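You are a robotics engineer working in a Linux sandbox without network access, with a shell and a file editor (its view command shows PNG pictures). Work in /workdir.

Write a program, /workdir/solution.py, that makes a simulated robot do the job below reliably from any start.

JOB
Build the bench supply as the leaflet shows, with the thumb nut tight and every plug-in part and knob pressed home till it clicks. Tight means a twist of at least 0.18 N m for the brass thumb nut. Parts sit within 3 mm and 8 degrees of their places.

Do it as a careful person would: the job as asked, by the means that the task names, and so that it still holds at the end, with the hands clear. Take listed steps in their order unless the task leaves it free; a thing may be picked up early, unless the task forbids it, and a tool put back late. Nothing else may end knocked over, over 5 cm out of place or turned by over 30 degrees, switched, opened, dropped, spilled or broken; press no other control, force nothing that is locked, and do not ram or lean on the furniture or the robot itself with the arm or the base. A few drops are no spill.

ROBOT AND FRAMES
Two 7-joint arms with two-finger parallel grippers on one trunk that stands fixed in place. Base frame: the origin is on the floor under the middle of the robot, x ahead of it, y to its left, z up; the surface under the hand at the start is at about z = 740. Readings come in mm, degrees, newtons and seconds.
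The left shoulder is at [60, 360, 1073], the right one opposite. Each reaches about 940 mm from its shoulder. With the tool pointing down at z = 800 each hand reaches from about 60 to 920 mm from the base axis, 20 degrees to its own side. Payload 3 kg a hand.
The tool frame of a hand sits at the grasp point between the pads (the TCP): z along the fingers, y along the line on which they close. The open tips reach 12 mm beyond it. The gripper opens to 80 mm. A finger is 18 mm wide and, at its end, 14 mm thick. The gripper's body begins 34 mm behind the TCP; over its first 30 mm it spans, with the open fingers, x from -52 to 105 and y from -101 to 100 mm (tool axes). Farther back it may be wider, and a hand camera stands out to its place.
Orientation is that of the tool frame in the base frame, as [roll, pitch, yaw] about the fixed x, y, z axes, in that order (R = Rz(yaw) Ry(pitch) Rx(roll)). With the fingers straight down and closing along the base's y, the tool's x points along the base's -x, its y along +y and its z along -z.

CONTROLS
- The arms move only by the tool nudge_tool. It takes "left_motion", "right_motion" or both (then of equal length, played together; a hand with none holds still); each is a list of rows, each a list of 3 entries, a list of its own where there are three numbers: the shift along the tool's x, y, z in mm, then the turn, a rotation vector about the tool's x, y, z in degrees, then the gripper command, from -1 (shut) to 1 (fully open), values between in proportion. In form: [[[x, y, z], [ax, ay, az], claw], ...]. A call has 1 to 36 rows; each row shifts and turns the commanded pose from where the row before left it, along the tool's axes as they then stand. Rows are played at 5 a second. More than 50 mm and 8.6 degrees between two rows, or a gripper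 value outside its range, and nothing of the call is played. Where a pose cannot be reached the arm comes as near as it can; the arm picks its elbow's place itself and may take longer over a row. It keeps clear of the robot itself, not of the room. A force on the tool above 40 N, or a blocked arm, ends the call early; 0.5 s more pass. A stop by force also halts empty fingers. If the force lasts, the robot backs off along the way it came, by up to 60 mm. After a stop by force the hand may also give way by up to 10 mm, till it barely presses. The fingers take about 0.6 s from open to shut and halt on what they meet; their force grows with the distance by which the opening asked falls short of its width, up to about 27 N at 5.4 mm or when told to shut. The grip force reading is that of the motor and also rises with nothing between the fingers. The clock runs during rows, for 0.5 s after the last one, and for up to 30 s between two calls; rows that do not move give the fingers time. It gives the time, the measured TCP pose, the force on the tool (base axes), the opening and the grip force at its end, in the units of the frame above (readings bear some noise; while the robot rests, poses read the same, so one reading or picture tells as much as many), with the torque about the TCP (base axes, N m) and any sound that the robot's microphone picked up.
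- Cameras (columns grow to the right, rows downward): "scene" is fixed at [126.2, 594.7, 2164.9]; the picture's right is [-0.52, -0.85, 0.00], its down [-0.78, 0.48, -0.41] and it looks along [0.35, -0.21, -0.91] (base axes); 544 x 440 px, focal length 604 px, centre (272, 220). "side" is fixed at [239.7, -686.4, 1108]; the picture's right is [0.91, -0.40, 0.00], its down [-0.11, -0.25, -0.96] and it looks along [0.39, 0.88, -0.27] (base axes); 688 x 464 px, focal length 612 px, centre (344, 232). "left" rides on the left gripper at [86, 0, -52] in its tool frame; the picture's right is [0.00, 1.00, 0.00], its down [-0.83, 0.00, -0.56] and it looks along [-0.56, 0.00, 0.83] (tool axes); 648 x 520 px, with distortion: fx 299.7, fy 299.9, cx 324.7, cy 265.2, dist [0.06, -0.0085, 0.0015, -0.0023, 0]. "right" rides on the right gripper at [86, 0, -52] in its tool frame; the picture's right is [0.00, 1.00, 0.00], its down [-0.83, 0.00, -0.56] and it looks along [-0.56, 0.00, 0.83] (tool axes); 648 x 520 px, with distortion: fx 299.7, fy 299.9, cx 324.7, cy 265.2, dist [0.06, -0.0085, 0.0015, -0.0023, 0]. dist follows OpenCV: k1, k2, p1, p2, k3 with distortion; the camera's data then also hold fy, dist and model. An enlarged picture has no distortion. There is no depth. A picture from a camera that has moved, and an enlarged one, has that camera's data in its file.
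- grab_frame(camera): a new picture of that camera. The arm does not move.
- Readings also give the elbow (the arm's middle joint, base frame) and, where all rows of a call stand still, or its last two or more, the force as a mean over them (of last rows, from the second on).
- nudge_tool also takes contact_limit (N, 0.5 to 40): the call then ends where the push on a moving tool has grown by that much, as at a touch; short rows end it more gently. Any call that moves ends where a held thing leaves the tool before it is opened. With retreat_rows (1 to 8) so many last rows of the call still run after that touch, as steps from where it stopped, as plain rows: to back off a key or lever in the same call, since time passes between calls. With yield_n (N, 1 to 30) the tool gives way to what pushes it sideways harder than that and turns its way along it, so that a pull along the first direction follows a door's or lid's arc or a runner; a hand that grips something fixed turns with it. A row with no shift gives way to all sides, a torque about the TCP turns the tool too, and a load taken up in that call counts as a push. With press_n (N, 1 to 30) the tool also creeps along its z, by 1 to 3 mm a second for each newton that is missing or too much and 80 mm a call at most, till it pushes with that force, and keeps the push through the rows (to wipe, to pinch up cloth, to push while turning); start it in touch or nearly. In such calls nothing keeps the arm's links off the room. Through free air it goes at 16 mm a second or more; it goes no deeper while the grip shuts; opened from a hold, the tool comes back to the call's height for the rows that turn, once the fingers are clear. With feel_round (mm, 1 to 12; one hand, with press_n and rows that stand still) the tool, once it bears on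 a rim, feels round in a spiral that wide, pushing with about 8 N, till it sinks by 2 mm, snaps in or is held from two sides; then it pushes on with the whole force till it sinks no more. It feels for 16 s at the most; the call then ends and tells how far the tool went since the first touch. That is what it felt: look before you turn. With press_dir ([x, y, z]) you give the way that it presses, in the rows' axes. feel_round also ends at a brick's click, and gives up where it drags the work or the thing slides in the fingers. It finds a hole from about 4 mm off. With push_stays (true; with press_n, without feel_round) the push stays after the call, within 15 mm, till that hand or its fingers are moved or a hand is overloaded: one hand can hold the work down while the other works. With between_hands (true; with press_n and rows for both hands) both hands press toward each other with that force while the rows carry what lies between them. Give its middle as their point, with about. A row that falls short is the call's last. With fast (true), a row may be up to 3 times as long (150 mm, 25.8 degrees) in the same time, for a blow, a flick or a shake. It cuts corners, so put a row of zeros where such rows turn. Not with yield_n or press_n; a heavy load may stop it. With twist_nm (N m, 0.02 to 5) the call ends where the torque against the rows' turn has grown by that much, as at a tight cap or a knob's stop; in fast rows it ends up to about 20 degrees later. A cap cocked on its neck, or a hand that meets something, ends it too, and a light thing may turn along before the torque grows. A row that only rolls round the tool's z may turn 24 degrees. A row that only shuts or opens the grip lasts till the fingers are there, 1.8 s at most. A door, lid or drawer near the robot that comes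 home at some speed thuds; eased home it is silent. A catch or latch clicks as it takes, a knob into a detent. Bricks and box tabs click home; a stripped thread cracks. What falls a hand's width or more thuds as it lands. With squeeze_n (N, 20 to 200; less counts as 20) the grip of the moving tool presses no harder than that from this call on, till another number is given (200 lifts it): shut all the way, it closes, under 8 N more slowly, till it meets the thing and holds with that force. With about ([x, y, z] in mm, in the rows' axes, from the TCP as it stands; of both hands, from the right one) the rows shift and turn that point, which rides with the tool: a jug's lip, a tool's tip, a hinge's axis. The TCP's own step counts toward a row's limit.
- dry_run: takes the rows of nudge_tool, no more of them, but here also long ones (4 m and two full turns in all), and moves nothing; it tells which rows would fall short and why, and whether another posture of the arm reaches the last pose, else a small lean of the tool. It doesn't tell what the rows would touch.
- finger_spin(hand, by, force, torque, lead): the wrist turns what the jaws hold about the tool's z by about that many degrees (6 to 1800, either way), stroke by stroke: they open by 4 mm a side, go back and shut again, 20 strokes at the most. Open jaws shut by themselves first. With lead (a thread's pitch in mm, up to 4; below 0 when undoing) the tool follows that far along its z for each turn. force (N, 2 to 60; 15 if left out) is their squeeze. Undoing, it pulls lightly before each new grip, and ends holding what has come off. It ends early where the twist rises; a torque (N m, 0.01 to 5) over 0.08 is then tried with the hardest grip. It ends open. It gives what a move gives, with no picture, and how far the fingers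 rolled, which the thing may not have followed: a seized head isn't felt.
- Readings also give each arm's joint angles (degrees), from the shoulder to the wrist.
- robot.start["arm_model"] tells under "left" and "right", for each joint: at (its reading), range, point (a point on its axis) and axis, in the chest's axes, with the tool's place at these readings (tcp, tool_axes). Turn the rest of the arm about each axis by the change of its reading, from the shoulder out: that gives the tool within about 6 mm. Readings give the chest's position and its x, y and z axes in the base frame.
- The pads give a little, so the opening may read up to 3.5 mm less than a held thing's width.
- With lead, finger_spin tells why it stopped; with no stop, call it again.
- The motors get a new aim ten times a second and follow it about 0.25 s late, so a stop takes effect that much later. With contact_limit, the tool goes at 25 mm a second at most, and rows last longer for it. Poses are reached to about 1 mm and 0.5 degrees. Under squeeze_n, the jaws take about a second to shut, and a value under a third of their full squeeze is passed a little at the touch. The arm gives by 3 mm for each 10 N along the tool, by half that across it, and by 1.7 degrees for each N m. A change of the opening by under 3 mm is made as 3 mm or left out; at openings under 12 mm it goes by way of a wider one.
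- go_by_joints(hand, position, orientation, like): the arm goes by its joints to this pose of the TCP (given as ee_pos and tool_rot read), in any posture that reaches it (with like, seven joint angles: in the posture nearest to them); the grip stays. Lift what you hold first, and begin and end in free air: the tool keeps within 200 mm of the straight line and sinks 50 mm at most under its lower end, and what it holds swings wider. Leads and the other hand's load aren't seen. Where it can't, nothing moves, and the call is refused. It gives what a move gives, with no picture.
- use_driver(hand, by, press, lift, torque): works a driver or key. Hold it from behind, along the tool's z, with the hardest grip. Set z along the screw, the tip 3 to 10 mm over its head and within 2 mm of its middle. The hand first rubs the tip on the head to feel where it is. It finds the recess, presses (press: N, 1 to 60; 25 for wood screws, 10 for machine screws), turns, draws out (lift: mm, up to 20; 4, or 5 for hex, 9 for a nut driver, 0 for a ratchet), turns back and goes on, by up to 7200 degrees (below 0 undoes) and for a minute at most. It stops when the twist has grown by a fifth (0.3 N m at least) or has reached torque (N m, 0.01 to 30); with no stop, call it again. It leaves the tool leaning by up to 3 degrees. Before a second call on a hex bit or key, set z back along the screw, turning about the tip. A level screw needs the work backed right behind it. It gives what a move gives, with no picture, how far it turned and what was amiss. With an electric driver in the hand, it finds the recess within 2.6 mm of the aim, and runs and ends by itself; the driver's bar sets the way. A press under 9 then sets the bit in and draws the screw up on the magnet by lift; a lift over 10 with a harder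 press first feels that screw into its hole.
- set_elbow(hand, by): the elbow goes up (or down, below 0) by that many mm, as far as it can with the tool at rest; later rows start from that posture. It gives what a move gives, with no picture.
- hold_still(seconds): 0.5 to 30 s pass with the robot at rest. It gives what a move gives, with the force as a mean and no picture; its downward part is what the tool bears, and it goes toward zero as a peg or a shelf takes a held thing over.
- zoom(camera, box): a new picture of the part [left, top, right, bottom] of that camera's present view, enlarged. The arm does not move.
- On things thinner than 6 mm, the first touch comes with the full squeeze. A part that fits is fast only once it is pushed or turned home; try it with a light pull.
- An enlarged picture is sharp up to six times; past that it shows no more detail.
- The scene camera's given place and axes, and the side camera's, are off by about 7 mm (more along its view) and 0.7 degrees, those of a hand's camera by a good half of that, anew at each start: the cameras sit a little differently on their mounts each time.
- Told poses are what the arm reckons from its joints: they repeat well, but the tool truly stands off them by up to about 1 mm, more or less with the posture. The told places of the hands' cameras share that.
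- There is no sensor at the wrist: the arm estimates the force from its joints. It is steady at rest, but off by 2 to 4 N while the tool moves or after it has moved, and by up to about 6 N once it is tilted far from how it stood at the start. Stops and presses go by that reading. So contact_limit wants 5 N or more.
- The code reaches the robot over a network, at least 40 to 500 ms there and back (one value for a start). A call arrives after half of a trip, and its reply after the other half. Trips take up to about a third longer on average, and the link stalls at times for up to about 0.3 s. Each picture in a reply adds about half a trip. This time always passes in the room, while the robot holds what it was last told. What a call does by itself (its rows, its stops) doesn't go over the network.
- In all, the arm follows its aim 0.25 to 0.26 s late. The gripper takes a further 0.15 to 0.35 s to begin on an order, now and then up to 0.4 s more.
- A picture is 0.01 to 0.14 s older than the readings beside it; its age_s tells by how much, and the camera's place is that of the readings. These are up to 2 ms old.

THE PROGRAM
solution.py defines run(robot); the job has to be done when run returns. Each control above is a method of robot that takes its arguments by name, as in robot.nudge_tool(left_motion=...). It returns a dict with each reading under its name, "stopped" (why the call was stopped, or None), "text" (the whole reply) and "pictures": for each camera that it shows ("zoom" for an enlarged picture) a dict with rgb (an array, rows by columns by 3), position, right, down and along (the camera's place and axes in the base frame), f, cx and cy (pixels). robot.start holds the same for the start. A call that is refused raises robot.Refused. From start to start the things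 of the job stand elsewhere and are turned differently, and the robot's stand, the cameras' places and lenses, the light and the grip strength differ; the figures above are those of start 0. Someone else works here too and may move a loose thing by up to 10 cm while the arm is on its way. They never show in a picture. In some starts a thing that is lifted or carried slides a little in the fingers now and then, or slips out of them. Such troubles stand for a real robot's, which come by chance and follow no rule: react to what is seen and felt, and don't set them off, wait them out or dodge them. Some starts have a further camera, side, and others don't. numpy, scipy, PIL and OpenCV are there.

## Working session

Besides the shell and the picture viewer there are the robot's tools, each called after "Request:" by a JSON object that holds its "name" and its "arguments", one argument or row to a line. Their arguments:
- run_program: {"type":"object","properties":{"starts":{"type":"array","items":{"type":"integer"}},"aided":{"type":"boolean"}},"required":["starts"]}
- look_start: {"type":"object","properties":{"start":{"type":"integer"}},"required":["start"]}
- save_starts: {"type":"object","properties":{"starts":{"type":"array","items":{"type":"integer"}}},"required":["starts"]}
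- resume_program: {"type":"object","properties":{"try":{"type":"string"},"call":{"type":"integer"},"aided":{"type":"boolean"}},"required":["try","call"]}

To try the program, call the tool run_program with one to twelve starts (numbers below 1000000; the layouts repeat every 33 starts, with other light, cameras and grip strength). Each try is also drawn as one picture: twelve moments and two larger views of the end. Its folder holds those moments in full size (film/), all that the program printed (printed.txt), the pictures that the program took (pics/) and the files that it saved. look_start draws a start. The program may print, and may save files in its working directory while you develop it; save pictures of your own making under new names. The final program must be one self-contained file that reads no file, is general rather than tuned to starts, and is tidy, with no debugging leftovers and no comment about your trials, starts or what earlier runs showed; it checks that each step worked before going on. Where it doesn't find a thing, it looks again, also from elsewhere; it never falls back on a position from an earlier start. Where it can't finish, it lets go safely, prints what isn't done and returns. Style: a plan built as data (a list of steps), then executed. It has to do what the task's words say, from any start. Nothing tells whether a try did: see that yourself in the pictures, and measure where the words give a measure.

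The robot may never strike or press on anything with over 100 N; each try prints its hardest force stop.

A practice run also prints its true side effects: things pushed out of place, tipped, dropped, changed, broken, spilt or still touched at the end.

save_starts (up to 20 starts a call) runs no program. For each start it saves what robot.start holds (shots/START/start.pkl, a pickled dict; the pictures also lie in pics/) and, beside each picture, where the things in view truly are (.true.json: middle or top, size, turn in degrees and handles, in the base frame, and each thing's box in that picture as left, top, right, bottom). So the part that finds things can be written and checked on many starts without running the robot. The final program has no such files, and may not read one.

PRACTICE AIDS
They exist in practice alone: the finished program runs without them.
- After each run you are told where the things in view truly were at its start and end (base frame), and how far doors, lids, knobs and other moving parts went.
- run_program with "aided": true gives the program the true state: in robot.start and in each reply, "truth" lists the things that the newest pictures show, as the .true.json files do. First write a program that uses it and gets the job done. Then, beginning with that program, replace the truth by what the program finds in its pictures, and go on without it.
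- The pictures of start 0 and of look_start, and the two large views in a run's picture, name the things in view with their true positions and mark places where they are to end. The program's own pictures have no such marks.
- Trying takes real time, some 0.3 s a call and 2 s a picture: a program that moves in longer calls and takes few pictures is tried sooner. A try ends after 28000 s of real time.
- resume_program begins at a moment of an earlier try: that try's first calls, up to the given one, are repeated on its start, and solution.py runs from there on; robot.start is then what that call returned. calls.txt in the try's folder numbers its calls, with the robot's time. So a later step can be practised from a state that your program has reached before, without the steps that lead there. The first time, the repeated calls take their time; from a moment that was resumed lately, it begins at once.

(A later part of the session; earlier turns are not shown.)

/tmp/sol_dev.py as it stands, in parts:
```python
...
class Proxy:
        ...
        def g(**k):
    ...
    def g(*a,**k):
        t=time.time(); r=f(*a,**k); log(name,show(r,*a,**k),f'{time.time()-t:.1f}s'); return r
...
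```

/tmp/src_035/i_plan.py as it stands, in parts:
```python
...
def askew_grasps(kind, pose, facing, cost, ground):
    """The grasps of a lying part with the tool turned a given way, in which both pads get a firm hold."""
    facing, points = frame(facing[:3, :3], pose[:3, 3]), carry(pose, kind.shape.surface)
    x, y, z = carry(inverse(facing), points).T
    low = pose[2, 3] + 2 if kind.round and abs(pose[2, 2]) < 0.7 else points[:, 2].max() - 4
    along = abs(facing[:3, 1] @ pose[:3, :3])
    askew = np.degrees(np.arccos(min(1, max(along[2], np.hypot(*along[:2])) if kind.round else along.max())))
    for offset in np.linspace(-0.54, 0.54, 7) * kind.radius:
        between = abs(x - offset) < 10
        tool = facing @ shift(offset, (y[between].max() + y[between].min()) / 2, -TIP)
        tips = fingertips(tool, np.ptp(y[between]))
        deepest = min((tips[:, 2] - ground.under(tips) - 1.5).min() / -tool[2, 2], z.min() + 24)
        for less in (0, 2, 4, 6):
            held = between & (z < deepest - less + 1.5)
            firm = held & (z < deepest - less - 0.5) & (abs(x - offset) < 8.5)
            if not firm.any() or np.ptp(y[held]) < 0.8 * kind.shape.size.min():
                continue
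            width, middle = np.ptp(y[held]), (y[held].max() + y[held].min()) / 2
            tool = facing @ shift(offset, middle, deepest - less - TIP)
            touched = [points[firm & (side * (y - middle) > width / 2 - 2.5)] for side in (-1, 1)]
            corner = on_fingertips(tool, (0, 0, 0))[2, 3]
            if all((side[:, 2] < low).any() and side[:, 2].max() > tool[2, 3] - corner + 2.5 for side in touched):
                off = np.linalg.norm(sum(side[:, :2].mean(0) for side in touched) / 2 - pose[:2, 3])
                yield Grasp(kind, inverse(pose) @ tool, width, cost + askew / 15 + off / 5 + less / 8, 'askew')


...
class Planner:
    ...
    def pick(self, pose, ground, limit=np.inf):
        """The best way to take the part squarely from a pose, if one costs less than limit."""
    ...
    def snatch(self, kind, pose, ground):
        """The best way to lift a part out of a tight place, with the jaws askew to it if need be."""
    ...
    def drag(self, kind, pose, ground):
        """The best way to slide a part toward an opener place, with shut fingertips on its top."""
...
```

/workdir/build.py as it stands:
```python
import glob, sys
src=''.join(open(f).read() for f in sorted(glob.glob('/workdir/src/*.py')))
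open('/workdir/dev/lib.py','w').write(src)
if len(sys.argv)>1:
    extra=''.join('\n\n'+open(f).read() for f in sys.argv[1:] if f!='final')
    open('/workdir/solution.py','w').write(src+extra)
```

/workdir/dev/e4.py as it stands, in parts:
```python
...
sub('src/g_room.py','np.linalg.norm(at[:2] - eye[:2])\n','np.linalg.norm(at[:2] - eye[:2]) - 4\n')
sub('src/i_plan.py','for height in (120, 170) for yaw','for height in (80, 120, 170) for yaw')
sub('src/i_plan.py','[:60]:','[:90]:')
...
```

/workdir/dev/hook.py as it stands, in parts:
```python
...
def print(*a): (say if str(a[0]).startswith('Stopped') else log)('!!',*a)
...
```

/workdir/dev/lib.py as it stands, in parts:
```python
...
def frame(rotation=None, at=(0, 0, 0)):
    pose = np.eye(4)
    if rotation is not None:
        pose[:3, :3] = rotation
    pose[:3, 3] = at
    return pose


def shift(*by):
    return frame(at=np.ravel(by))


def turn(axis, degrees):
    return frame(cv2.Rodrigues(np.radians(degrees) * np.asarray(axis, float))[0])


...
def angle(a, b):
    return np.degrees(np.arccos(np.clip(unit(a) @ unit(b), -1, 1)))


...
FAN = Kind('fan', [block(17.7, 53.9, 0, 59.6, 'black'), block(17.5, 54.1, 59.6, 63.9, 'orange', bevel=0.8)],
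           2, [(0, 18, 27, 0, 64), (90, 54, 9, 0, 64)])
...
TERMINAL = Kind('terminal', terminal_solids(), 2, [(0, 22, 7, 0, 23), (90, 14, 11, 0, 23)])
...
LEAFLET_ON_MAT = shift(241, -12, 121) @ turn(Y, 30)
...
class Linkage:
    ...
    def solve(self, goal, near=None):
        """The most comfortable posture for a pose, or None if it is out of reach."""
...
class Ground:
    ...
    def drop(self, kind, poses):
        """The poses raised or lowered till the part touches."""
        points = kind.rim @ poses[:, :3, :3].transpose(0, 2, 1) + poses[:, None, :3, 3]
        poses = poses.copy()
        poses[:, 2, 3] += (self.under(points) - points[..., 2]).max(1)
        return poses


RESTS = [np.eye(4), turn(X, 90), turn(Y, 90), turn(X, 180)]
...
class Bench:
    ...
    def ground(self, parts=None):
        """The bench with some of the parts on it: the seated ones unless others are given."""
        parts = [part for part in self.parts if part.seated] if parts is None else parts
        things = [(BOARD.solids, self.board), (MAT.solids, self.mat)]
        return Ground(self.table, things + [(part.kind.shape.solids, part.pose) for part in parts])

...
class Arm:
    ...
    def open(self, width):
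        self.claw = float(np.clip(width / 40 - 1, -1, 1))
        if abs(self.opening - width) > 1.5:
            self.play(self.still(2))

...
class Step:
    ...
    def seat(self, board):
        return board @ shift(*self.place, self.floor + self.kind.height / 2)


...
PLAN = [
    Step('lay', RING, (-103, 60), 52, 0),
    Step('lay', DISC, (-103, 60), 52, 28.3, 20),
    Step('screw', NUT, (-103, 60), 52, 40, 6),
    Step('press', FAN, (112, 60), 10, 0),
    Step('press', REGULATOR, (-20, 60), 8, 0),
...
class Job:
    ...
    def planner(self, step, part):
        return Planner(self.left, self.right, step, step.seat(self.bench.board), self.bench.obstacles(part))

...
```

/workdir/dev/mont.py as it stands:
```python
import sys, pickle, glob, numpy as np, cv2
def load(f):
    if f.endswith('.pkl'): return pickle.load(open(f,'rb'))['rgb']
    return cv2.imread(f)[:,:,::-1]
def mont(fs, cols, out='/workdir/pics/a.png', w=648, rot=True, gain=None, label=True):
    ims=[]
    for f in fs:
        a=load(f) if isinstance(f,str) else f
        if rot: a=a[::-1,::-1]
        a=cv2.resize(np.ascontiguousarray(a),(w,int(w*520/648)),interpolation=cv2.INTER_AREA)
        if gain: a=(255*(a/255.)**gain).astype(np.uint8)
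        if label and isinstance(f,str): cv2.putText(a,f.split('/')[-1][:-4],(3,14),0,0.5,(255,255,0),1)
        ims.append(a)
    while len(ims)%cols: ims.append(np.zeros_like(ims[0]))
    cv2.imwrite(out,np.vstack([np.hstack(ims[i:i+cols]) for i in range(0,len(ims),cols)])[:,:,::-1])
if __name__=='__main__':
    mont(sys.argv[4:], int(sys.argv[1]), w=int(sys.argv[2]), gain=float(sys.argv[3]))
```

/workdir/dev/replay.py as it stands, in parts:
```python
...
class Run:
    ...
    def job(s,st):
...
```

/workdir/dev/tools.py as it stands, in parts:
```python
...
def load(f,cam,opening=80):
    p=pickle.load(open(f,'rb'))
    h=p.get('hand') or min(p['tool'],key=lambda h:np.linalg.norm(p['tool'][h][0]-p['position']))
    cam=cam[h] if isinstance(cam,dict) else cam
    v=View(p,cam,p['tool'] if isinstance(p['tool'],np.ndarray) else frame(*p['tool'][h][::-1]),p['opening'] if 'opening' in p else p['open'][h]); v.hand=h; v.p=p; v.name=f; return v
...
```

```bash
cd /workdir; cat src/g_room.py
```

```text
# ---------------------------------------------------------------- room for the hands

TIP = 12.3


def hand_boxes(inner, outer, load=None):
    """Boxes round a hand whose jaws move between two openings, with what lies behind each.

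    Gives their middles and half sizes in the tool's frame; load is points that ride with it."""
    body = (22, 103, -32), (27, 104, -50), (34, 106, -70), (78, 78, -112)
    boxes = [((-x, -y, -280), (x, y, z)) for x, y, z in body]
    boxes += [((low, -19, -260), (high, 19, z)) for low, high, z in ((-54, 0, -42), (0, 69, -62), (69, 110, -46))]
    for side in (-1, 1):
        for x, thick, z in ((9, 14.5, TIP), (10, 21, -5), (10.5, 27, -13)):
            near, far = sorted((side * inner / 2, side * (outer / 2 + thick)))
            boxes.append(((-x, near, -40), (x, far, z)))
    if load is not None:
        boxes.append((load.min(0), load.max(0)))
    low, high = np.array(boxes, np.float32).transpose(1, 0, 2)
    return (low + high) / 2, (high - low) / 2


def fingertips(tool, width):
    """The corners of the fingers' ends as they close on something of a given width."""
    return carry(tool, [(x, y * (width / 2 + out), TIP) for x in (-9, 9) for y in (-1, 1) for out in (1, 16)])


def on_fingertips(tool, point):
    """A tool's pose, shifted so that the lowest of its shut fingertips lies at a point."""
    return frame(tool[:3, :3], point) @ shift(9 * np.clip(10 * tool[2, 0], -1, 1), 0, -TIP)


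def room_between(tool, boxes, other_tools, other_boxes):
    """The least distance between one hand and the other in each of its poses."""
    others = inverse(tool) @ other_tools
    own = np.broadcast_to(np.eye(3), (len(others), 3, 3))
    theirs = others[:, :3, :3].transpose(0, 2, 1)
    axes = np.concatenate([own, theirs, unit(np.cross(own[:, :, None], theirs[:, None]).reshape(-1, 9, 3))], 1)
    turned = axes @ others[:, :3, :3]
    apart = (axes @ boxes[0].T)[..., None] - (turned @ other_boxes[0].T + axes @ others[:, :3, 3:])[:, :, None]
    spans = (abs(axes) @ boxes[1].T)[..., None] + (abs(turned) @ other_boxes[1].T)[:, :, None]
    real = np.linalg.norm(axes, axis=2)[..., None, None] > 0.5
    return np.where(real, abs(apart) - spans, -1e3).max(1).min((1, 2))


class Obstacles:
    """Points on things, and planes (normal and offset) that the hands keep in front of."""

    def __init__(self, points, planes=()):
        self.points, self.planes = np.float32(points).reshape(-1, 3), np.reshape(planes, (-1, 4))

    def near(self, point, radius):
        return Obstacles(self.points[np.linalg.norm(self.points[:, :2] - point[:2], axis=1) < radius], self.planes)

    def room(self, tool, boxes, enough=8.0):
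        """How far the boxes of a hand stay from everything, up to enough."""
        middles, halves = boxes
        facing = self.planes[:, :3] @ tool[:3, :3]
        offsets = self.planes[:, :3] @ tool[:3, 3] + self.planes[:, 3]
        room = (facing @ middles.T - abs(facing) @ halves.T + offsets[:, None]).min(initial=enough)
        points = np.float32(tool[:3, :3].T) @ (self.points - np.float32(tool[:3, 3])).T
        points = points[:, points[2] < (middles + halves)[:, 2].max() + enough]
        for middle, half in zip(middles, halves):
            close = points[:, abs(points[0] - middle[0]) < half[0] + enough]
            room = (abs(close - middle[:, None]) - half[:, None]).max(0).min(initial=room)
        return room


@dataclass(eq=False)
class Part:
    """A part and its pose, which is None while it is held or has not been found."""
    kind: Kind
    pose: np.ndarray = None
    seated: bool = False
    setbacks: int = 0


class Bench:
    """What is known of where things are.

    snags are points where the fingers met something; clicked tells that a part was heard to go home."""

    def __init__(self, kinds):
        self.parts = [Part(kind) for kind in kinds]
        self.board = self.mat = self.leaflet = None
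        self.snags, self.clicked = np.zeros((0, 3)), False

    @property
    def table(self):
        return 740 if self.board is None else self.board[2, 3] - 28

    @property
    def stage(self):
        """Where parts are handed over or set down: between the arms, and well back from the table's edge."""
        return self.mat[:2, 3] - [165, 225]

    def placed(self, without=None):
        return [part for part in self.parts if part.pose is not None and part is not without]

    def is_over_board(self, pose):
        return (abs(carry(inverse(self.board), pose[:3, 3])[:2]) < BOARD.size[:2] / 2).all()

    def obstacles(self, without=None):
        things = [(BOARD, self.board), (MAT, self.mat), (SILL, self.mat)]
        things += [(part.kind.shape, part.pose) for part in self.placed(without)]
        planes = [(0, 0, 1, -self.table)]
        if self.leaflet is not None:
            things += [(LEAFLET, self.leaflet @ shift(-4, y, 4)) for y in (-6, 6)]
        if self.mat is not None:
            planes += [np.r_[-axis, axis @ self.mat[:3, 3] + wall] for axis, wall in zip(self.mat[:3, :2].T, WALLS)]
        points = [carry(pose, shape.surface) for shape, pose in things if pose is not None]
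        return Obstacles(np.vstack(points + [self.snags]), planes)

    def ground(self, parts=None):
        """The bench with some of the parts on it: the seated ones unless others are given."""
        parts = [part for part in self.parts if part.seated] if parts is None else parts
        things = [(BOARD.solids, self.board), (MAT.solids, self.mat)]
        return Ground(self.table, things + [(part.kind.shape.solids, part.pose) for part in parts])

    def mask(self, view, part=None, at=None, fittings=True, loose=True):
        """Masks the fingers and known things other than a part; those behind a point at are left."""
        things = [([*LEAFLET.solids, LEAFLET_FOOT], self.leaflet, 3)]
        things += [(STANDS, self.mat, 0.3)] + [(FITTINGS, self.board, 0.3)] * fittings
        things += [(other.kind.shape.solids, other.pose, 0.7) for other in self.placed(part) if loose or other.seated]
        eye = view.pose[:3, 3]
        depth = np.inf if at is None else np.linalg.norm(at[:2] - eye[:2]) - 4
        view.unhide()
        view.hide(finger_solids(view.opening), view.tool, 1.5)
        for solids, pose, margin in things:
            if pose is not None:
                view.hide([solid for solid in solids
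                           if np.linalg.norm(carry(pose, solid.corners.mean(0))[:2] - eye[:2]) < depth], pose, margin)
        return view

    def move_board(self, pose):
        for part in self.parts:
            if part.seated:
                part.pose = pose @ inverse(self.board) @ part.pose
        self.board = pose
```

```bash
cd /workdir; python3 - <<'E'
import json,glob,re,numpy as np
calls=[l.split() for l in open('runs/035_start29/calls.txt')]
pics=sorted(glob.glob('runs/035_start29/pics/*zoom.json'),key=lambda f:int(f.split('/')[-1].split('_')[0]))
z=[i for i,c in enumerate(calls) if c[3]=='zoom']
prev=0
for f,i in zip(pics,z):
    c=calls[i]
    if float(c[1])>1790 and float(c[1])<2330:
        j=json.load(open(f)); p=np.array(j['position']); a=np.array(j['along']); hit=p+a*(760-p[2])/a[2]
        print(f.split('/')[-1][:-10],c[0],c[1],''.join(x[3][0] for x in calls[prev+1:i]),p.round(),hit[:2].round(),int(j['f']))
    prev=i
E
```

```text
976 921 1799.6 nnnnnnn [372. -34. 850.] [434. -34.] 697
979 924 1806.6 gg [ 490. -134.  793.] [561.  60.] 700
982 927 1811.6 gg [531. -10. 964.] [518. -49.] 1033
990 935 1826.5 nnnnngg [518. -44. 932.] [514. -70.] 697
993 938 1832.2 gg [600. 334. 921.] [601. 222.] 311
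995 940 1835.2 n [600. 335. 880.] [602. 251.] 311
1011 955 1871.6 nnnnnnnnnnnnnn [598. 334. 897.] [600. 237.] 812
1014 958 1895.5 gg [861.  20. 997.] [776.  91.] 1369
1016 960 1916.3 g [ 708.  204. 1028.] [780. 100.] 406
1018 962 1919.3 g [ 652.   66. 1027.] [773.  98.] 405
1024 968 1930.0 nnggg [ 398. -206. 1062.] [ 503. -207.] 311
1026 970 1932.7 g [ 398.   23. 1062.] [503.  22.] 311
1029 972 1935.5 g [ 567.  -26. 1062.] [672. -27.] 311
1031 974 1938.2 g [ 567. -206. 1062.] [ 673. -207.] 311
1035 978 1944.7 ggg [ 395.  227. 1065.] [502. 225.] 311
1037 980 1946.7 g [ 395.  447. 1066.] [501. 446.] 311
1039 982 1948.6 g [ 395.  628. 1066.] [500. 626.] 311
1041 984 1951.3 g [ 595.  627. 1066.] [700. 626.] 311
1043 986 1953.7 g [ 594.  479. 1066.] [699. 478.] 311
1045 988 1955.5 g [ 594.  258. 1066.] [699. 258.] 311
1047 990 1964.5 g [694. 144. 938.] [771. 112.] 936
1049 992 1966.6 g [ 694.  219. 1047.] [771. 110.] 406
1051 994 1970.3 g [ 640.   79. 1047.] [768. 115.] 405
1055 998 1977.8 nng [ 616.  259. 1055.] [667. 197.] 406
1057 1000 1980.5 g [ 588.  171. 1055.] [662. 197.] 406
1059 1002 2012.5 g [629.  24. 944.] [699.  73.] 937
1061 1004 2016.0 g [ 658.  138. 1072.] [701.  64.] 405
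1063 1006 2018.7 g [ 615.   56. 1072.] [697.  70.] 406
1070 1013 2035.7 nngggg [ 952. -197.  904.] [ 885. -195.] 932
1074 1016 2039.7 ng [ 912. -184.  883.] [ 903. -188.] 839
1080 1022 2047.6 nnnnn [ 933. -173.  890.] [ 924. -178.] 798
1085 1027 2055.0 nggn [ 526. -145.  813.] [526.  31.] 802
1089 1031 2060.9 ngg [526. 107. 870.] [ 525. -272.] 1182
1099 1041 2077.5 nnnnnnngg [527.  78. 836.] [ 525. -178.] 784
1102 1044 2083.8 gg [499. 205. 885.] [655. 204.] 311
1104 1046 2087.0 n [498. 204. 839.] [599. 205.] 311
1117 1059 2106.5 nnnnnnnnnnnn [485. 205. 862.] [615. 204.] 931
1120 1062 2127.5 gg [705.  11. 992.] [775.  94.] 1369
1128 1069 2159.0 ngnnng [751.  82. 920.] [787. 146.] 932
1130 1071 2162.9 g [ 715.  251. 1030.] [793. 153.] 407
1132 1073 2165.9 g [ 668.  111. 1028.] [786. 151.] 404
1136 1077 2179.9 nng [708.  28. 993.] [777. 110.] 1369
1143 1084 2221.6 ngnnng [750. 109. 919.] [805. 159.] 936
1145 1086 2225.1 g [ 731.  261. 1028.] [810. 164.] 407
1147 1088 2228.1 g [ 688.  119. 1027.] [805. 161.] 405
1151 1092 2238.0 nng [720.  68. 907.] [805. 126.] 936
1154 1095 2246.7 ng [734. 160. 868.] [800. 129.] 775
1160 1101 2259.1 nnnnn [734. 160. 869.] [800. 128.] 714
1173 1113 2301.6 nggnnnngggg [ 431. -102.  907.] [464. -43.] 936
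1175 1115 2306.7 g [370. -38. 854.] [434. -36.] 837
1183 1123 2316.9 nnnnnnn [370. -37. 853.] [433. -35.] 791
1186 1126 2323.7 gg [ 488. -133.  791.] [546.  25.] 791
1189 1129 2328.8 gg [531. -12. 961.] [518. -50.] 1182
```

```bash
cd /workdir; rm -f pics/a.png; P=runs/035_start29/pics; python3 dev/mont.py 3 460 0.7 $P/1014_zoom.png $P/1047_zoom.png $P/1120_zoom.png $P/1128_zoom.png $P/1130_zoom.png $P/1136_zoom.png $P/1143_zoom.png $P/1151_zoom.png $P/1154_zoom.png; sed -n 1062,1085p runs/035_start29/calls.txt | tr '\n' ';'
```

```text
1062 2127.5 s zoom;1063 2147.0 s nudge_tool;1064 2148.7 s go_by_joints;1065 2151.9 s nudge_tool;1066 2154.0 s nudge_tool;1067 2156.7 s nudge_tool;1068 2158.7 s go_by_joints;1069 2159.0 s zoom;1070 2162.7 s go_by_joints;1071 2162.9 s zoom;1072 2165.7 s go_by_joints;1073 2165.9 s zoom;1074 2167.7 s nudge_tool;1075 2168.8 s nudge_tool;1076 2179.6 s go_by_joints;1077 2179.9 s zoom;1078 2202.7 s nudge_tool;1079 2205.1 s go_by_joints;1080 2208.1 s nudge_tool;1081 2212.1 s nudge_tool;1082 2214.8 s nudge_tool;1083 2221.4 s go_by_joints;1084 2221.6 s zoom;1085 2224.8 s go_by_joints;
```

View /workdir/pics/a.png

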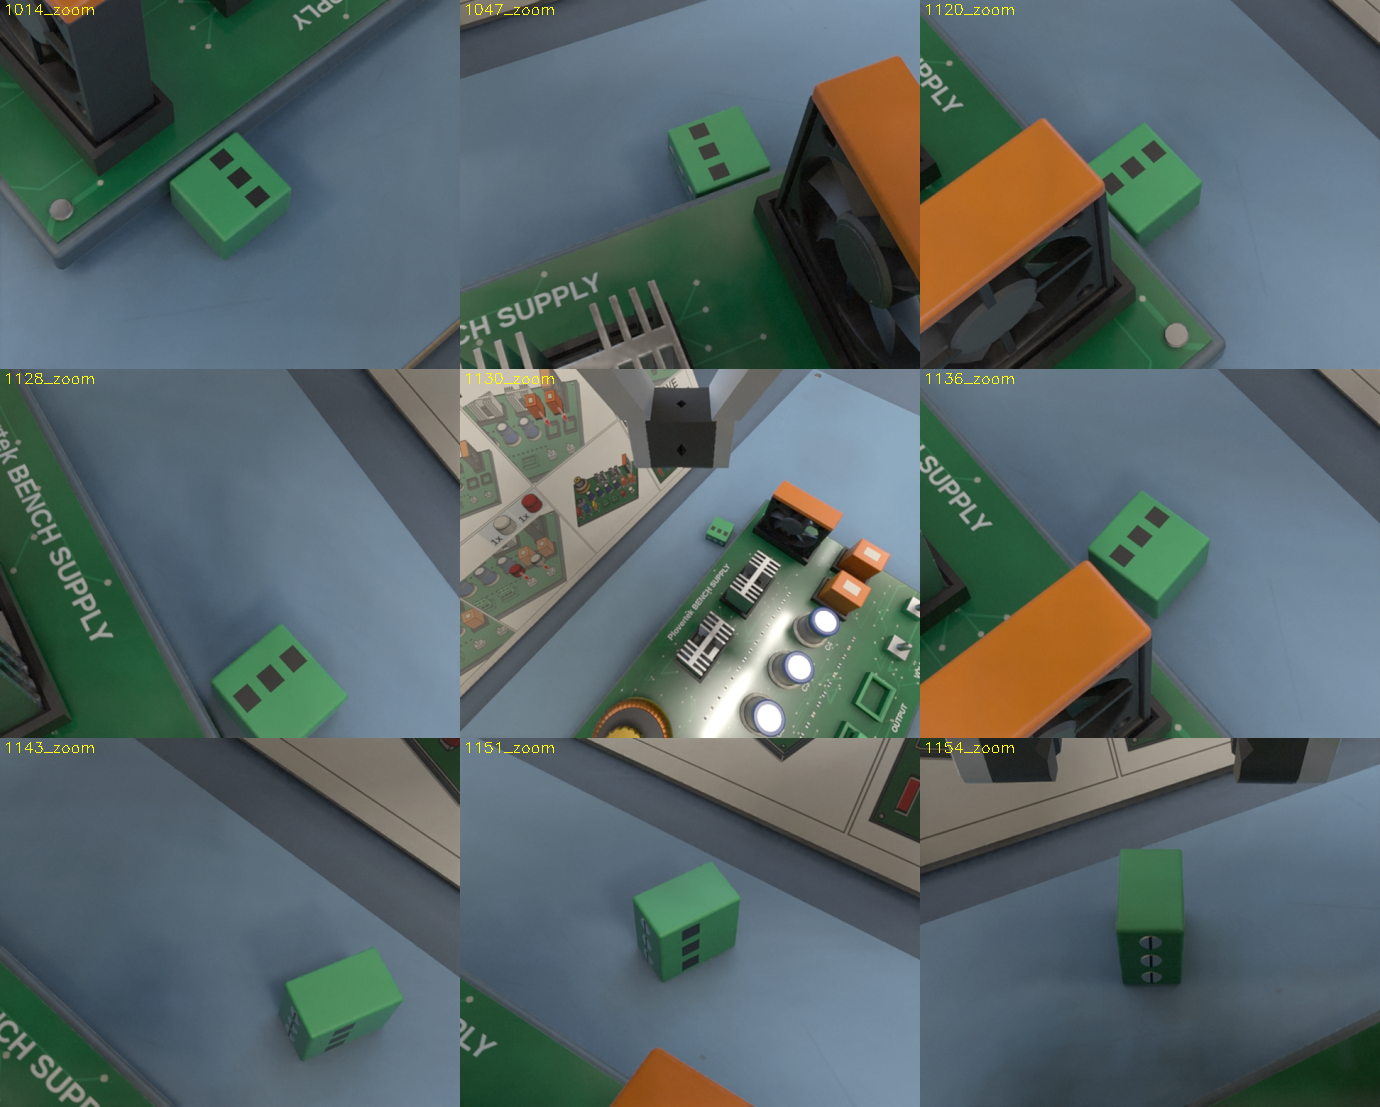

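```bash
cd /workdir; cat > solution.py <<'E'
def run(robot):
    s=robot.start
    print(s['text'][:1500])
    for cam in ('scene','side','left','right'):
        try: robot.grab_frame(camera=cam)
        except Exception as e: print(cam,e)
E
```

```text
(no output)
```

Request:
{"name": "resume_program", "arguments": {
  "try": "035_start29",
  "call": 1066,
  "aided": true
}}

```text
start 29: the program ran to its end; ended at 2156 s after 4 calls; force stops 1, the hardest at 156 N; side effects: supply terminal1 is still touched; picture: runs/036_start29/film.png
truly, at the start (base frame, mm): supply chassis middle [666.0, 194.0, 786.0], turned -90.0 degrees; ring transformer middle [809.0, 557.0, 766.0], turned -157.0 degrees; clamp disc middle [810.0, 469.0, 758.0], turned 135.0 degrees; brass thumb nut middle [686.0, 456.0, 759.0], turned -36.0 degrees; finned regulator middle [795.0, -199.0, 763.0], turned -106.0 degrees; finned regulator middle [507.0, -72.0, 751.0], turned 100.0 degrees; fan cassette middle [747.0, -130.0, 761.0], turned 157.0 degrees; square rectifier middle [633.0, 632.0, 748.0], turned -99.0 degrees; blue capacitor middle [785.0, 219.0, 763.0], turned -156.0 degrees; blue capacitor middle [669.0, 405.0, 763.0], turned 148.0 degrees; blue capacitor middle [790.0, 317.0, 763.0], turned 14.0 degrees; blue capacitor middle [389.0, 368.0, 751.0], turned -180.0 degrees; orange relay middle [714.0, -246.0, 750.0], turned -68.0 degrees; orange relay middle [622.0, -187.0, 762.0], turned 13.0 degrees; red blade fuse middle [534.0, 428.0, 754.0], turned -180.0 degrees; blue blade fuse middle [510.0, 283.0, 745.0], turned 7.0 degrees
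truly, at the end (base frame, mm): supply chassis middle [666.0, 194.0, 786.0], turned -90.0 degrees; ring transformer middle [726.0, 297.0, 782.0], turned -119.0 degrees; clamp disc middle [725.0, 297.0, 802.0], turned -61.0 degrees; brass thumb nut middle [725.0, 297.0, 815.0], turned -116.0 degrees; finned regulator middle [726.0, 149.0, 788.0], turned 90.0 degrees; fan cassette middle [726.0, 82.0, 800.0], turned 90.0 degrees; square rectifier middle [659.0, 312.0, 776.0], turned 180.0 degrees; blue capacitor middle [663.0, 266.0, 787.0], turned -78.0 degrees; red blade fuse middle [601.0, 316.0, 787.0], turned 90.0 degrees; blue blade fuse middle [601.0, 282.0, 787.0], turned -90.0 degrees; yellow blade fuse middle [602.0, 248.0, 787.0], turned 90.0 degrees; green terminal block middle [600.0, 204.0, 780.0], turned -90.0 degrees; green terminal block middle [784.0, 110.0, 759.0], turned -169.0 degrees; red knob middle [561.0, -158.0, 761.0], turned -108.0 degrees; white knob middle [492.0, 202.0, 749.0], turned 38.0 degrees; blue job board middle [691.0, 194.0, 752.0], turned -90.0 degrees
t: 2154.0
left_ee_pos: [780.8, 119.1, 779.9]
left_tool_rot: [180.0, -12.2, -160.0]
left_wrist_force: [0.7, -1.2, 1.6]
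left_moment: [0.15, -0.19, 0.28]
left_opening: 1.1
left_grasp_force: 0.0
left_joint angles: [15.0, 72.6, 3.9, 43.2, 3.7, 74.2, 35.2]
left_elbow: [374.0, 270.1, 1088.8]
right_ee_pos: [379.7, -500.1, 990.1]
right_tool_rot: [179.9, 0.1, 179.8]
right_wrist_force: [0.1, -0.6, 1.4]
right_moment: [0.16, 0.14, 0.07]
right_opening: 29.3
right_grasp_force: 0.0
right_joint angles: [-24.2, -29.1, 0.5, 160.5, 0.5, 48.5, -23.8]
right_elbow: [-14.1, -325.9, 1389.1]
left joints allow a turn about the tool's z of: [250.0, -90.0]
chest position: [-0.1, 0.0, 1073.0]
chest axes: [[1.0, 0.0, 0.0001], [0.0, 1.0, 0.0], [-0.0001, 0.0, 1.0]]
stops so far: 1, the hardest at 156 N
stopped in row 7 (left hand): the force on the tool passed its limit at 156 N (the readings are from after the stop); the commanded pose is now the measured one
```

```bash
cd /workdir; python3 build.py final; ls runs/036_start29/pics; rm -f pics/a.png; P=runs/036_start29/pics; python3 dev/mont.py 2 680 0.7 $(ls $P/*.png | tail -4)
```

```text
1127_scene.json
1127_scene.png
1128_side.json
1128_side.png
1129_left.json
1129_left.png
1130_right.json
1130_right.png
```

View /workdir/pics/a.png

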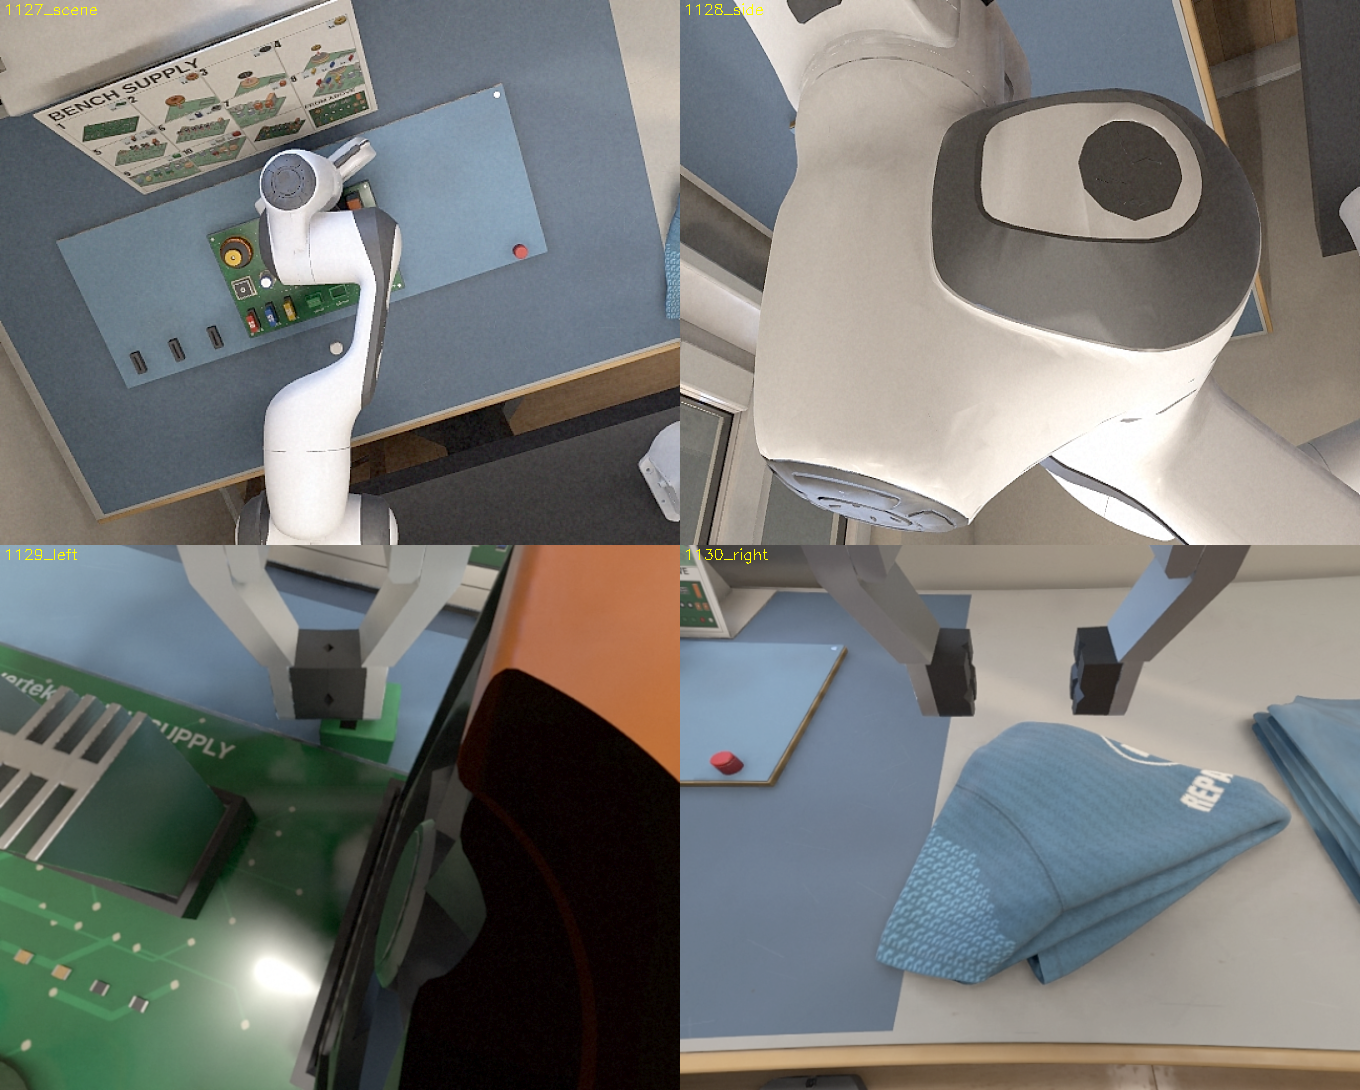

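```bash
cd /workdir; cat dev/s4.py; sed -n 1,45p dev/s3.py; python3 - <<'E'
import json,glob,re,numpy as np
calls=[l.split() for l in open('runs/035_start28/calls.txt')]
pics=sorted(glob.glob('runs/035_start28/pics/*zoom.json'),key=lambda f:int(f.split('/')[-1].split('_')[0]))
z=[i for i,c in enumerate(calls) if c[3]=='zoom']
prev=0
for f,i in zip(pics,z):
    c=calls[i]
    if int(c[0])>150:
        j=json.load(open(f)); p=np.array(j['position']); a=np.array(j['along']); hit=p+a*(755-p[2])/a[2]
        if j['f']>320 and j['f']<2000 and hit[0]>800: print(f.split('/')[-1][:-10],c[0],c[1],''.join(x[3][0] for x in calls[prev+1:i]),p.round(),hit[:2].round(),int(j['f']))
    prev=i
E
```

```text
from s3 import *
for line in open(sys.argv[1]):
    if not line.startswith('NONE'): continue
    seed,n=map(int,line.split()[1:3]); j,step,part,pose,g,foot,mode=scene(np.random.default_rng([seed,n])); P=j.planner(step,part); t=time.time(); c=P.pick(pose,g); how='pick'
    if not c: c=P.snatch(part.kind,pose,g); how='snatch' if c else 'NONE'
    print(how,*line.split()[1:5],f'c{c.cost if c else 0:.1f}',*line.split()[6:9],f'{time.time()-t:.0f}s',flush=True)
from replay import *
import sys

runs=[Run(f'016_start{i}/') for i in (0,2,5,7,9,11)]
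def scene(rnd):
    r=runs[rnd.integers(6)]; st=r.states[min(r.states)]; j=r.job(st); b=j.bench; i=rnd.integers(20); step=PLAN[i]; k=step.kind
    for p in b.parts: p.pose=None
    for p,s in zip(b.parts[:i],PLAN): p.pose,p.seated=s.seat(b.board),True
    g=b.ground(); foot=carry(b.leaflet,[0,0,-149])
    while 1:
        mode=rnd.integers(3)
        if mode==0: q=[foot[0]+rnd.uniform(-110,0),foot[1]+rnd.uniform(-240,240)]
        elif mode==1: q=[foot[0]+rnd.uniform(-60,50),foot[1]+rnd.choice([-1,1])*rnd.uniform(212,310)]
        else: q=b.board[:2,3]+rnd.uniform(-190,190,2)
        rest=RESTS[0] if k in (RING,DISC,NUT,RECTIFIER,RED_KNOB,WHITE_KNOB) else RESTS[1] if k in (CAPACITOR,REGULATOR,TERMINAL) else RESTS[2]
        pose=g.drop(k,np.array([shift(*q,0)@turn(Z,rnd.uniform(0,360))@rest]))[0]; pts=carry(pose,k.shape.surface); u=g.under(pts)
        l=pts-foot
        if u.max()>b.table+13 or np.ptp(u)>1 or np.hypot(q[0]-60,abs(q[1])-360)>860: continue
        if ((l[:,0]>-12)&(abs(l[:,1])<220)).any(): continue
        return j,step,b.parts[i],pose,g,foot,mode
if __name__=='__main__':
  seed=int(sys.argv[1]); N=int(sys.argv[2])
  for n in range(N):
    j,step,part,pose,g,foot,mode=scene(np.random.default_rng([seed,n])); P=j.planner(step,part); t=time.time(); c=P.pick(pose,g); how='pick'
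    if not c: c=P.snatch(part.kind,pose,g); how='snatch' if c else 'NONE'
    q=pose[:3,3]; l=q-foot; bb=carry(inverse(j.bench.board),q)
    print(how,seed,n,mode,step.kind.name.replace(' ','_'),f'c{c.cost if c else 0:.1f} d{np.hypot(q[0]-60,abs(q[1])-360):.0f} leaf({l[0]:.0f},{abs(l[1])-212:.0f}) board({bb[0]:.0f},{bb[1]:.0f}) {time.time()-t:.0f}s',flush=True)
189 161 435.3 ggg [ 761. -128.  874.] [871. -90.] 613
194 165 443.1 ngg [ 869. -119.  893.] [862. -99.] 561
196 167 445.9 g [714. -48. 989.] [868. -93.] 405
198 169 448.9 g [ 774. -222.  990.] [870. -92.] 405
203 173 466.8 nng [ 746. -117.  924.] [902. -59.] 897
205 175 485.0 g [714.  -6. 951.] [900. -57.] 406
207 177 488.3 g [ 794. -221.  952.] [906. -63.] 405
212 181 506.5 nng [ 747. -117.  923.] [903. -61.] 895
215 183 525.0 g [713.  -6. 951.] [900. -56.] 406
217 185 528.2 g [ 793. -221.  951.] [905. -62.] 406
305 269 697.9 gggg [737. -26. 925.] [901. -55.] 897
307 271 716.4 g [715.  -7. 951.] [902. -56.] 405
309 273 719.6 g [ 794. -222.  951.] [906. -63.] 405
390 350 882.5 gggg [ 797. -205.  888.] [917. -62.] 895
392 352 902.4 g [714.  -8. 952.] [900. -57.] 406
394 354 906.4 g [ 793. -222.  952.] [904. -64.] 406
```

Request:
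{"name": "save_starts", "arguments": {
  "starts": [28,29]
}}

```text
shots/28: start.pkl, pics/000_scene.true.json, pics/000_right.true.json, pics/000_left.true.json, pics/000_side.true.json
shots/29: start.pkl, pics/000_scene.true.json, pics/000_right.true.json, pics/000_left.true.json, pics/000_side.true.json
```

```bash
cd /workdir; rm -f pics/a.png; P=runs/035_start28/pics; python3 dev/mont.py 3 460 0.7 $P/189_zoom.png $P/194_zoom.png $P/196_zoom.png $P/198_zoom.png $P/203_zoom.png $P/205_zoom.png; python3 - <<'E'
import json,glob
for s in (28,29):
  seen=set()
  for f in glob.glob(f'shots/{s}/pics/*.true.json'):
    d=json.load(open(f)); d=d if isinstance(d,list) else d.get('things',d)
    for t in d:
        if any(k in t['name'] for k in ('fan','term','board','leaf','chassis')) and (t['name'],tuple(t.get('centre',t.get('middle',[])))) not in seen:
            seen.add((t['name'],tuple(t.get('centre',t.get('middle',[]))))); print(s,{k:v for k,v in t.items() if k not in ('box',)})
E
cat dev/replay.py | head -50; grep -n "^FAN\|^TERMINAL\|^LEAFLET\|^WALLS\|^SILL\|^MAT" -A3 src/c_things.py
```

```text
28 {'name': 'supply chassis', 'centre': [666.0, 194.0, 786.0], 'size': [292.0, 202.0, 68.0], 'yaw': -90.0, 'tilt': 0, 'foot_top_z': [752.0, 820.0]}
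28 {'name': 'fan cassette', 'centre': [870.0, -92.0, 756.0], 'size': [18.0, 54.0, 64.0], 'yaw': 0.0, 'tilt': 82, 'foot_top_z': [740.0, 772.0]}
29 {'name': 'supply chassis', 'centre': [666.0, 194.0, 786.0], 'size': [292.0, 202.0, 68.0], 'yaw': -90.0, 'tilt': 0, 'foot_top_z': [752.0, 820.0]}
29 {'name': 'fan cassette', 'centre': [747.0, -130.0, 761.0], 'size': [18.0, 54.0, 64.0], 'yaw': 157.0, 'tilt': 90, 'foot_top_z': [752.0, 770.0]}
from tools import *
KINDS={s.kind.name:s.kind for s in PLAN}
class Run:
    def __init__(s,name):
        s.dir=sorted(glob.glob(f'/workdir/runs/{name}*'.replace('/*','')))[0]; s.d=pickle.load(open(s.dir+'/dev.pkl','rb')); s.info={v['n']:v for v in s.d['views']}; s.events=s.d['events']; s.states=s.d['states']
        s.files=dict(zip(sorted(s.info),sorted(glob.glob(s.dir+'/pics/*_zoom.png'),key=lambda f:int(f.split('/')[-1].split('_')[0]))[-len(s.info):]))
    def bench(s,st):
        b=Bench([x.kind for x in PLAN]); b.board,b.mat,b.leaflet=st['board'],st['mat'],st['leaflet']
        for p,d in zip(b.parts,st['parts']): vars(p).update(d)
        return b
    def view(s,n,st=None):
        i=s.info[n]; a=st['arms'][i['side']=='right'] if st else i
        L=i['lens']; v=View(dict(rgb=np.ascontiguousarray(cv2.imread(s.files[n])[:,:,::-1]),f=L[0,0],cx=L[0,2],cy=L[1,2]),Camera(a['mount'],a['tint']),i['tool'],i['opening']); v.n=n; v.info=i; return v
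    def job(s,st):
        start=dict(s.d['start']); start['pictures']={k:{**p,'rgb':np.zeros(p['shape'],np.uint8)} for k,p in start['pictures'].items()}
        class R: pass
        r=R(); r.start=start; j=Job(r,PLAN); b=j.bench; b.board,b.mat,b.leaflet=st['board'],st['mat'],st['leaflet']
        for p,d in zip(b.parts,st['parts']): vars(p).update(d)
        for a,d in zip((j.left,j.right),st['arms']):
            a.camera.mount,a.camera.tint,a.claw,a.hold=d['mount'],d['tint'],d['claw'],d['hold']; a.load=None if d['load'] is None else b.parts[d['load']]
            if 'readings' in st: a.readings.update(st['readings'])
        return j
    def ev(s,what,n=None): return [e for e in s.events if e['what']==what and (n is None or e['n']==n)]
102:FAN = Kind('fan', [block(17.7, 53.9, 0, 59.6, 'black'), block(17.5, 54.1, 59.6, 63.9, 'orange', bevel=0.8)],
103-           2, [(0, 18, 27, 0, 64), (90, 54, 9, 0, 64)])
104-REGULATOR = Kind('regulator', regulator_solids(), 2, [(0, 40, 11, 0, 40), (90, 22, 20, 0, 40)])
105-CAPACITOR = Kind('capacitor', [lathed([(10.2, 0), (11, 0.9), (11, 35.1), (10, 36.1)], 'blue'),
--
113:TERMINAL = Kind('terminal', terminal_solids(), 2, [(0, 22, 7, 0, 23), (90, 14, 11, 0, 23)])
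114-RED_KNOB, WHITE_KNOB = knob('red'), knob('white')
115-
116-
--
142:MAT = Shape([block(300, 800, -12, 0, bevel=1.5)] + STANDS, 5, 4)
143-TABLE_TOP = block(680, 1157, -13, -12, at=(-30, -11.5))
144:SILL = Shape([block(60, 1100, 85, 150, at=(368, 0))], 12, 16)
145:WALLS = (385, 605)
146:LEAFLET_ON_MAT = shift(241, -12, 121) @ turn(Y, 30)
147:LEAFLET_FOOT = block(190, 426, -1, 6).moved(turn(Y, -30) @ shift(18, 0, -130))
148:LEAFLET = Shape([block(2, 424, -149, 149, 'paper')], 6, 8)
149-
150-
151-def finger_solids(opening):
```

View /workdir/pics/a.png

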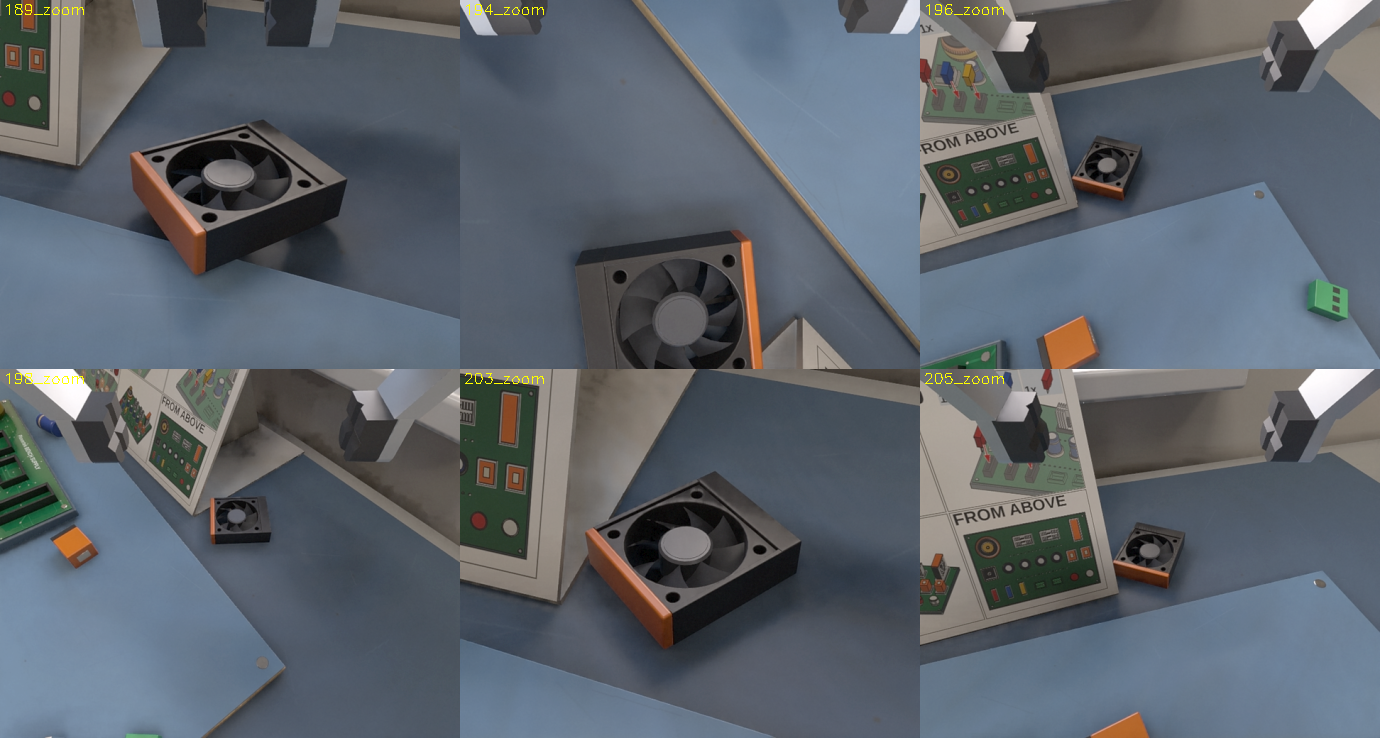

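```bash
cd /workdir; python3 - <<'E'
s=open('src/i_plan.py').read()
a="""        between = abs(x - offset) < 10
        tool ="""
b="""        between = abs(x - offset) < 10
        if not between.any():
            continue
        tool ="""
assert a in s; open('src/i_plan.py','w').write(s.replace(a,b))
E
python3 build.py; cat > dev/w1.py <<'E'
from replay import *
import sys
r=Run('034_start45/')
def make(i,dx=50):
    j=r.job(r.states[min(r.states)]); b=j.bench
    b.board,b.mat=shift(dx,0,0)@b.board,shift(dx,0,0)@b.mat; b.leaflet=b.mat@LEAFLET_ON_MAT
    for p in b.parts: p.pose=None
    for p,s in zip(b.parts[:i],PLAN): p.pose,p.seated=s.seat(b.board),True
    return j,b
def show(n,c): print(n,'NONE' if not c else f'{c.arm.side} {c.grasp.entry if c.grasp else c.by} lean{angle(c.tool[:3,2],-Z):.0f} c{c.cost:.1f} at {c.tool[:3,3].round()} q{c.arm.linkage.solve(c.tool).round()}',flush=True)
if __name__=='__main__':
  if sys.argv[1]=='fan':
    j,b=make(3); print(b.mat[:3,3],b.leaflet[:3,3]); g=b.ground()
    for yaw in (-55+90,):
      for rest in RESTS[1:]:
        pose=g.drop(FAN,np.array([shift(908,-57,0)@turn(Z,yaw)@rest]))[0]
        if pose[2,3]>752: continue
        print(pose.round(2)); P=j.planner(PLAN[3],b.parts[3]); t=time.time()
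        show('pick',P.pick(pose,g)); show('snatch',P.snatch(FAN,pose,g)); show('drag',P.drag(FAN,pose,g)); print(time.time()-t)
  else:
    for i in (3,4,6,16):
      j,b=make(i); g=b.ground()
      for yaw in (100,):
        pose=g.drop(TERMINAL,np.array([shift(779,97,0)@turn(Z,yaw+90)@RESTS[1]]))[0]
        pose=g.drop(TERMINAL,np.array([shift(780,96,0)@frame(np.array([[0,0,1],[1,0,0],[0,1,0]]).T@np.eye(3))]))[0] if False else pose
        print(i,pose[:3].round(2).tolist()); P=j.planner(PLAN[16],b.parts[16]); t=time.time()
        show('pick',P.pick(pose,g)); show('snatch',P.snatch(TERMINAL,pose,g)); print(time.time()-t)
E
grep -n "^RESTS" src/*.py; cd dev; (timeout 250 python3 w1.py fan > /tmp/fan.txt 2>&1 &) ; timeout 250 python3 w1.py term; cat /tmp/fan.txt
```

```text
src/f_find.py:156:RESTS = [np.eye(4), turn(X, 90), turn(Y, 90), turn(X, 180)]
3 [[-0.98, 0.0, -0.17, 779.0], [-0.17, -0.0, 0.98, 97.0], [0.0, 1.0, 0.0, 773.26]]
pick left other lean0 c10.0 at [779.  97. 783.] q[20. 62. -0. 64.  0. 54. 30.]
snatch left askew lean12 c1.5 at [779.  97. 771.] q[22. 58. -2. 78. -5. 34. 25.]
3.544893264770508
4 [[-0.98, 0.0, -0.17, 779.0], [-0.17, -0.0, 0.98, 97.0], [0.0, 1.0, 0.0, 773.26]]
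pick NONE
snatch left askew lean12 c3.1 at [780. 106. 785.] q[16. 60.  1. 67. 14. 52. 89.]
13.170192003250122
6 [[-0.98, 0.0, -0.17, 779.0], [-0.17, -0.0, 0.98, 97.0], [0.0, 1.0, 0.0, 773.26]]
pick NONE
snatch left askew lean12 c3.2 at [780. 106. 783.] q[ 16.  61.   1.  67.  14.  52. -91.]
26.242698669433594
16 [[-0.98, 0.0, -0.17, 779.0], [-0.17, -0.0, 0.98, 97.0], [0.0, 1.0, 0.0, 773.26]]
pick NONE
snatch left askew lean12 c3.2 at [780. 106. 783.] q[ 16.  61.   1.  67.  14.  52. -91.]
28.269777059555054
[690.39 194.06 751.66] [931.38 182.12 872.7 ]
[[  0.    -0.57   0.82 908.  ]
 [  0.     0.82   0.57 -57.  ]
 [ -1.     0.     0.   748.5 ]
 [  0.     0.     0.     1.  ]]
pick NONE
snatch right askew lean40 c12.4 at [876. -80. 759.] q[  -2.   84.   36.   53.  -29.   16. -201.]
drag NONE
14.77342963218689
```

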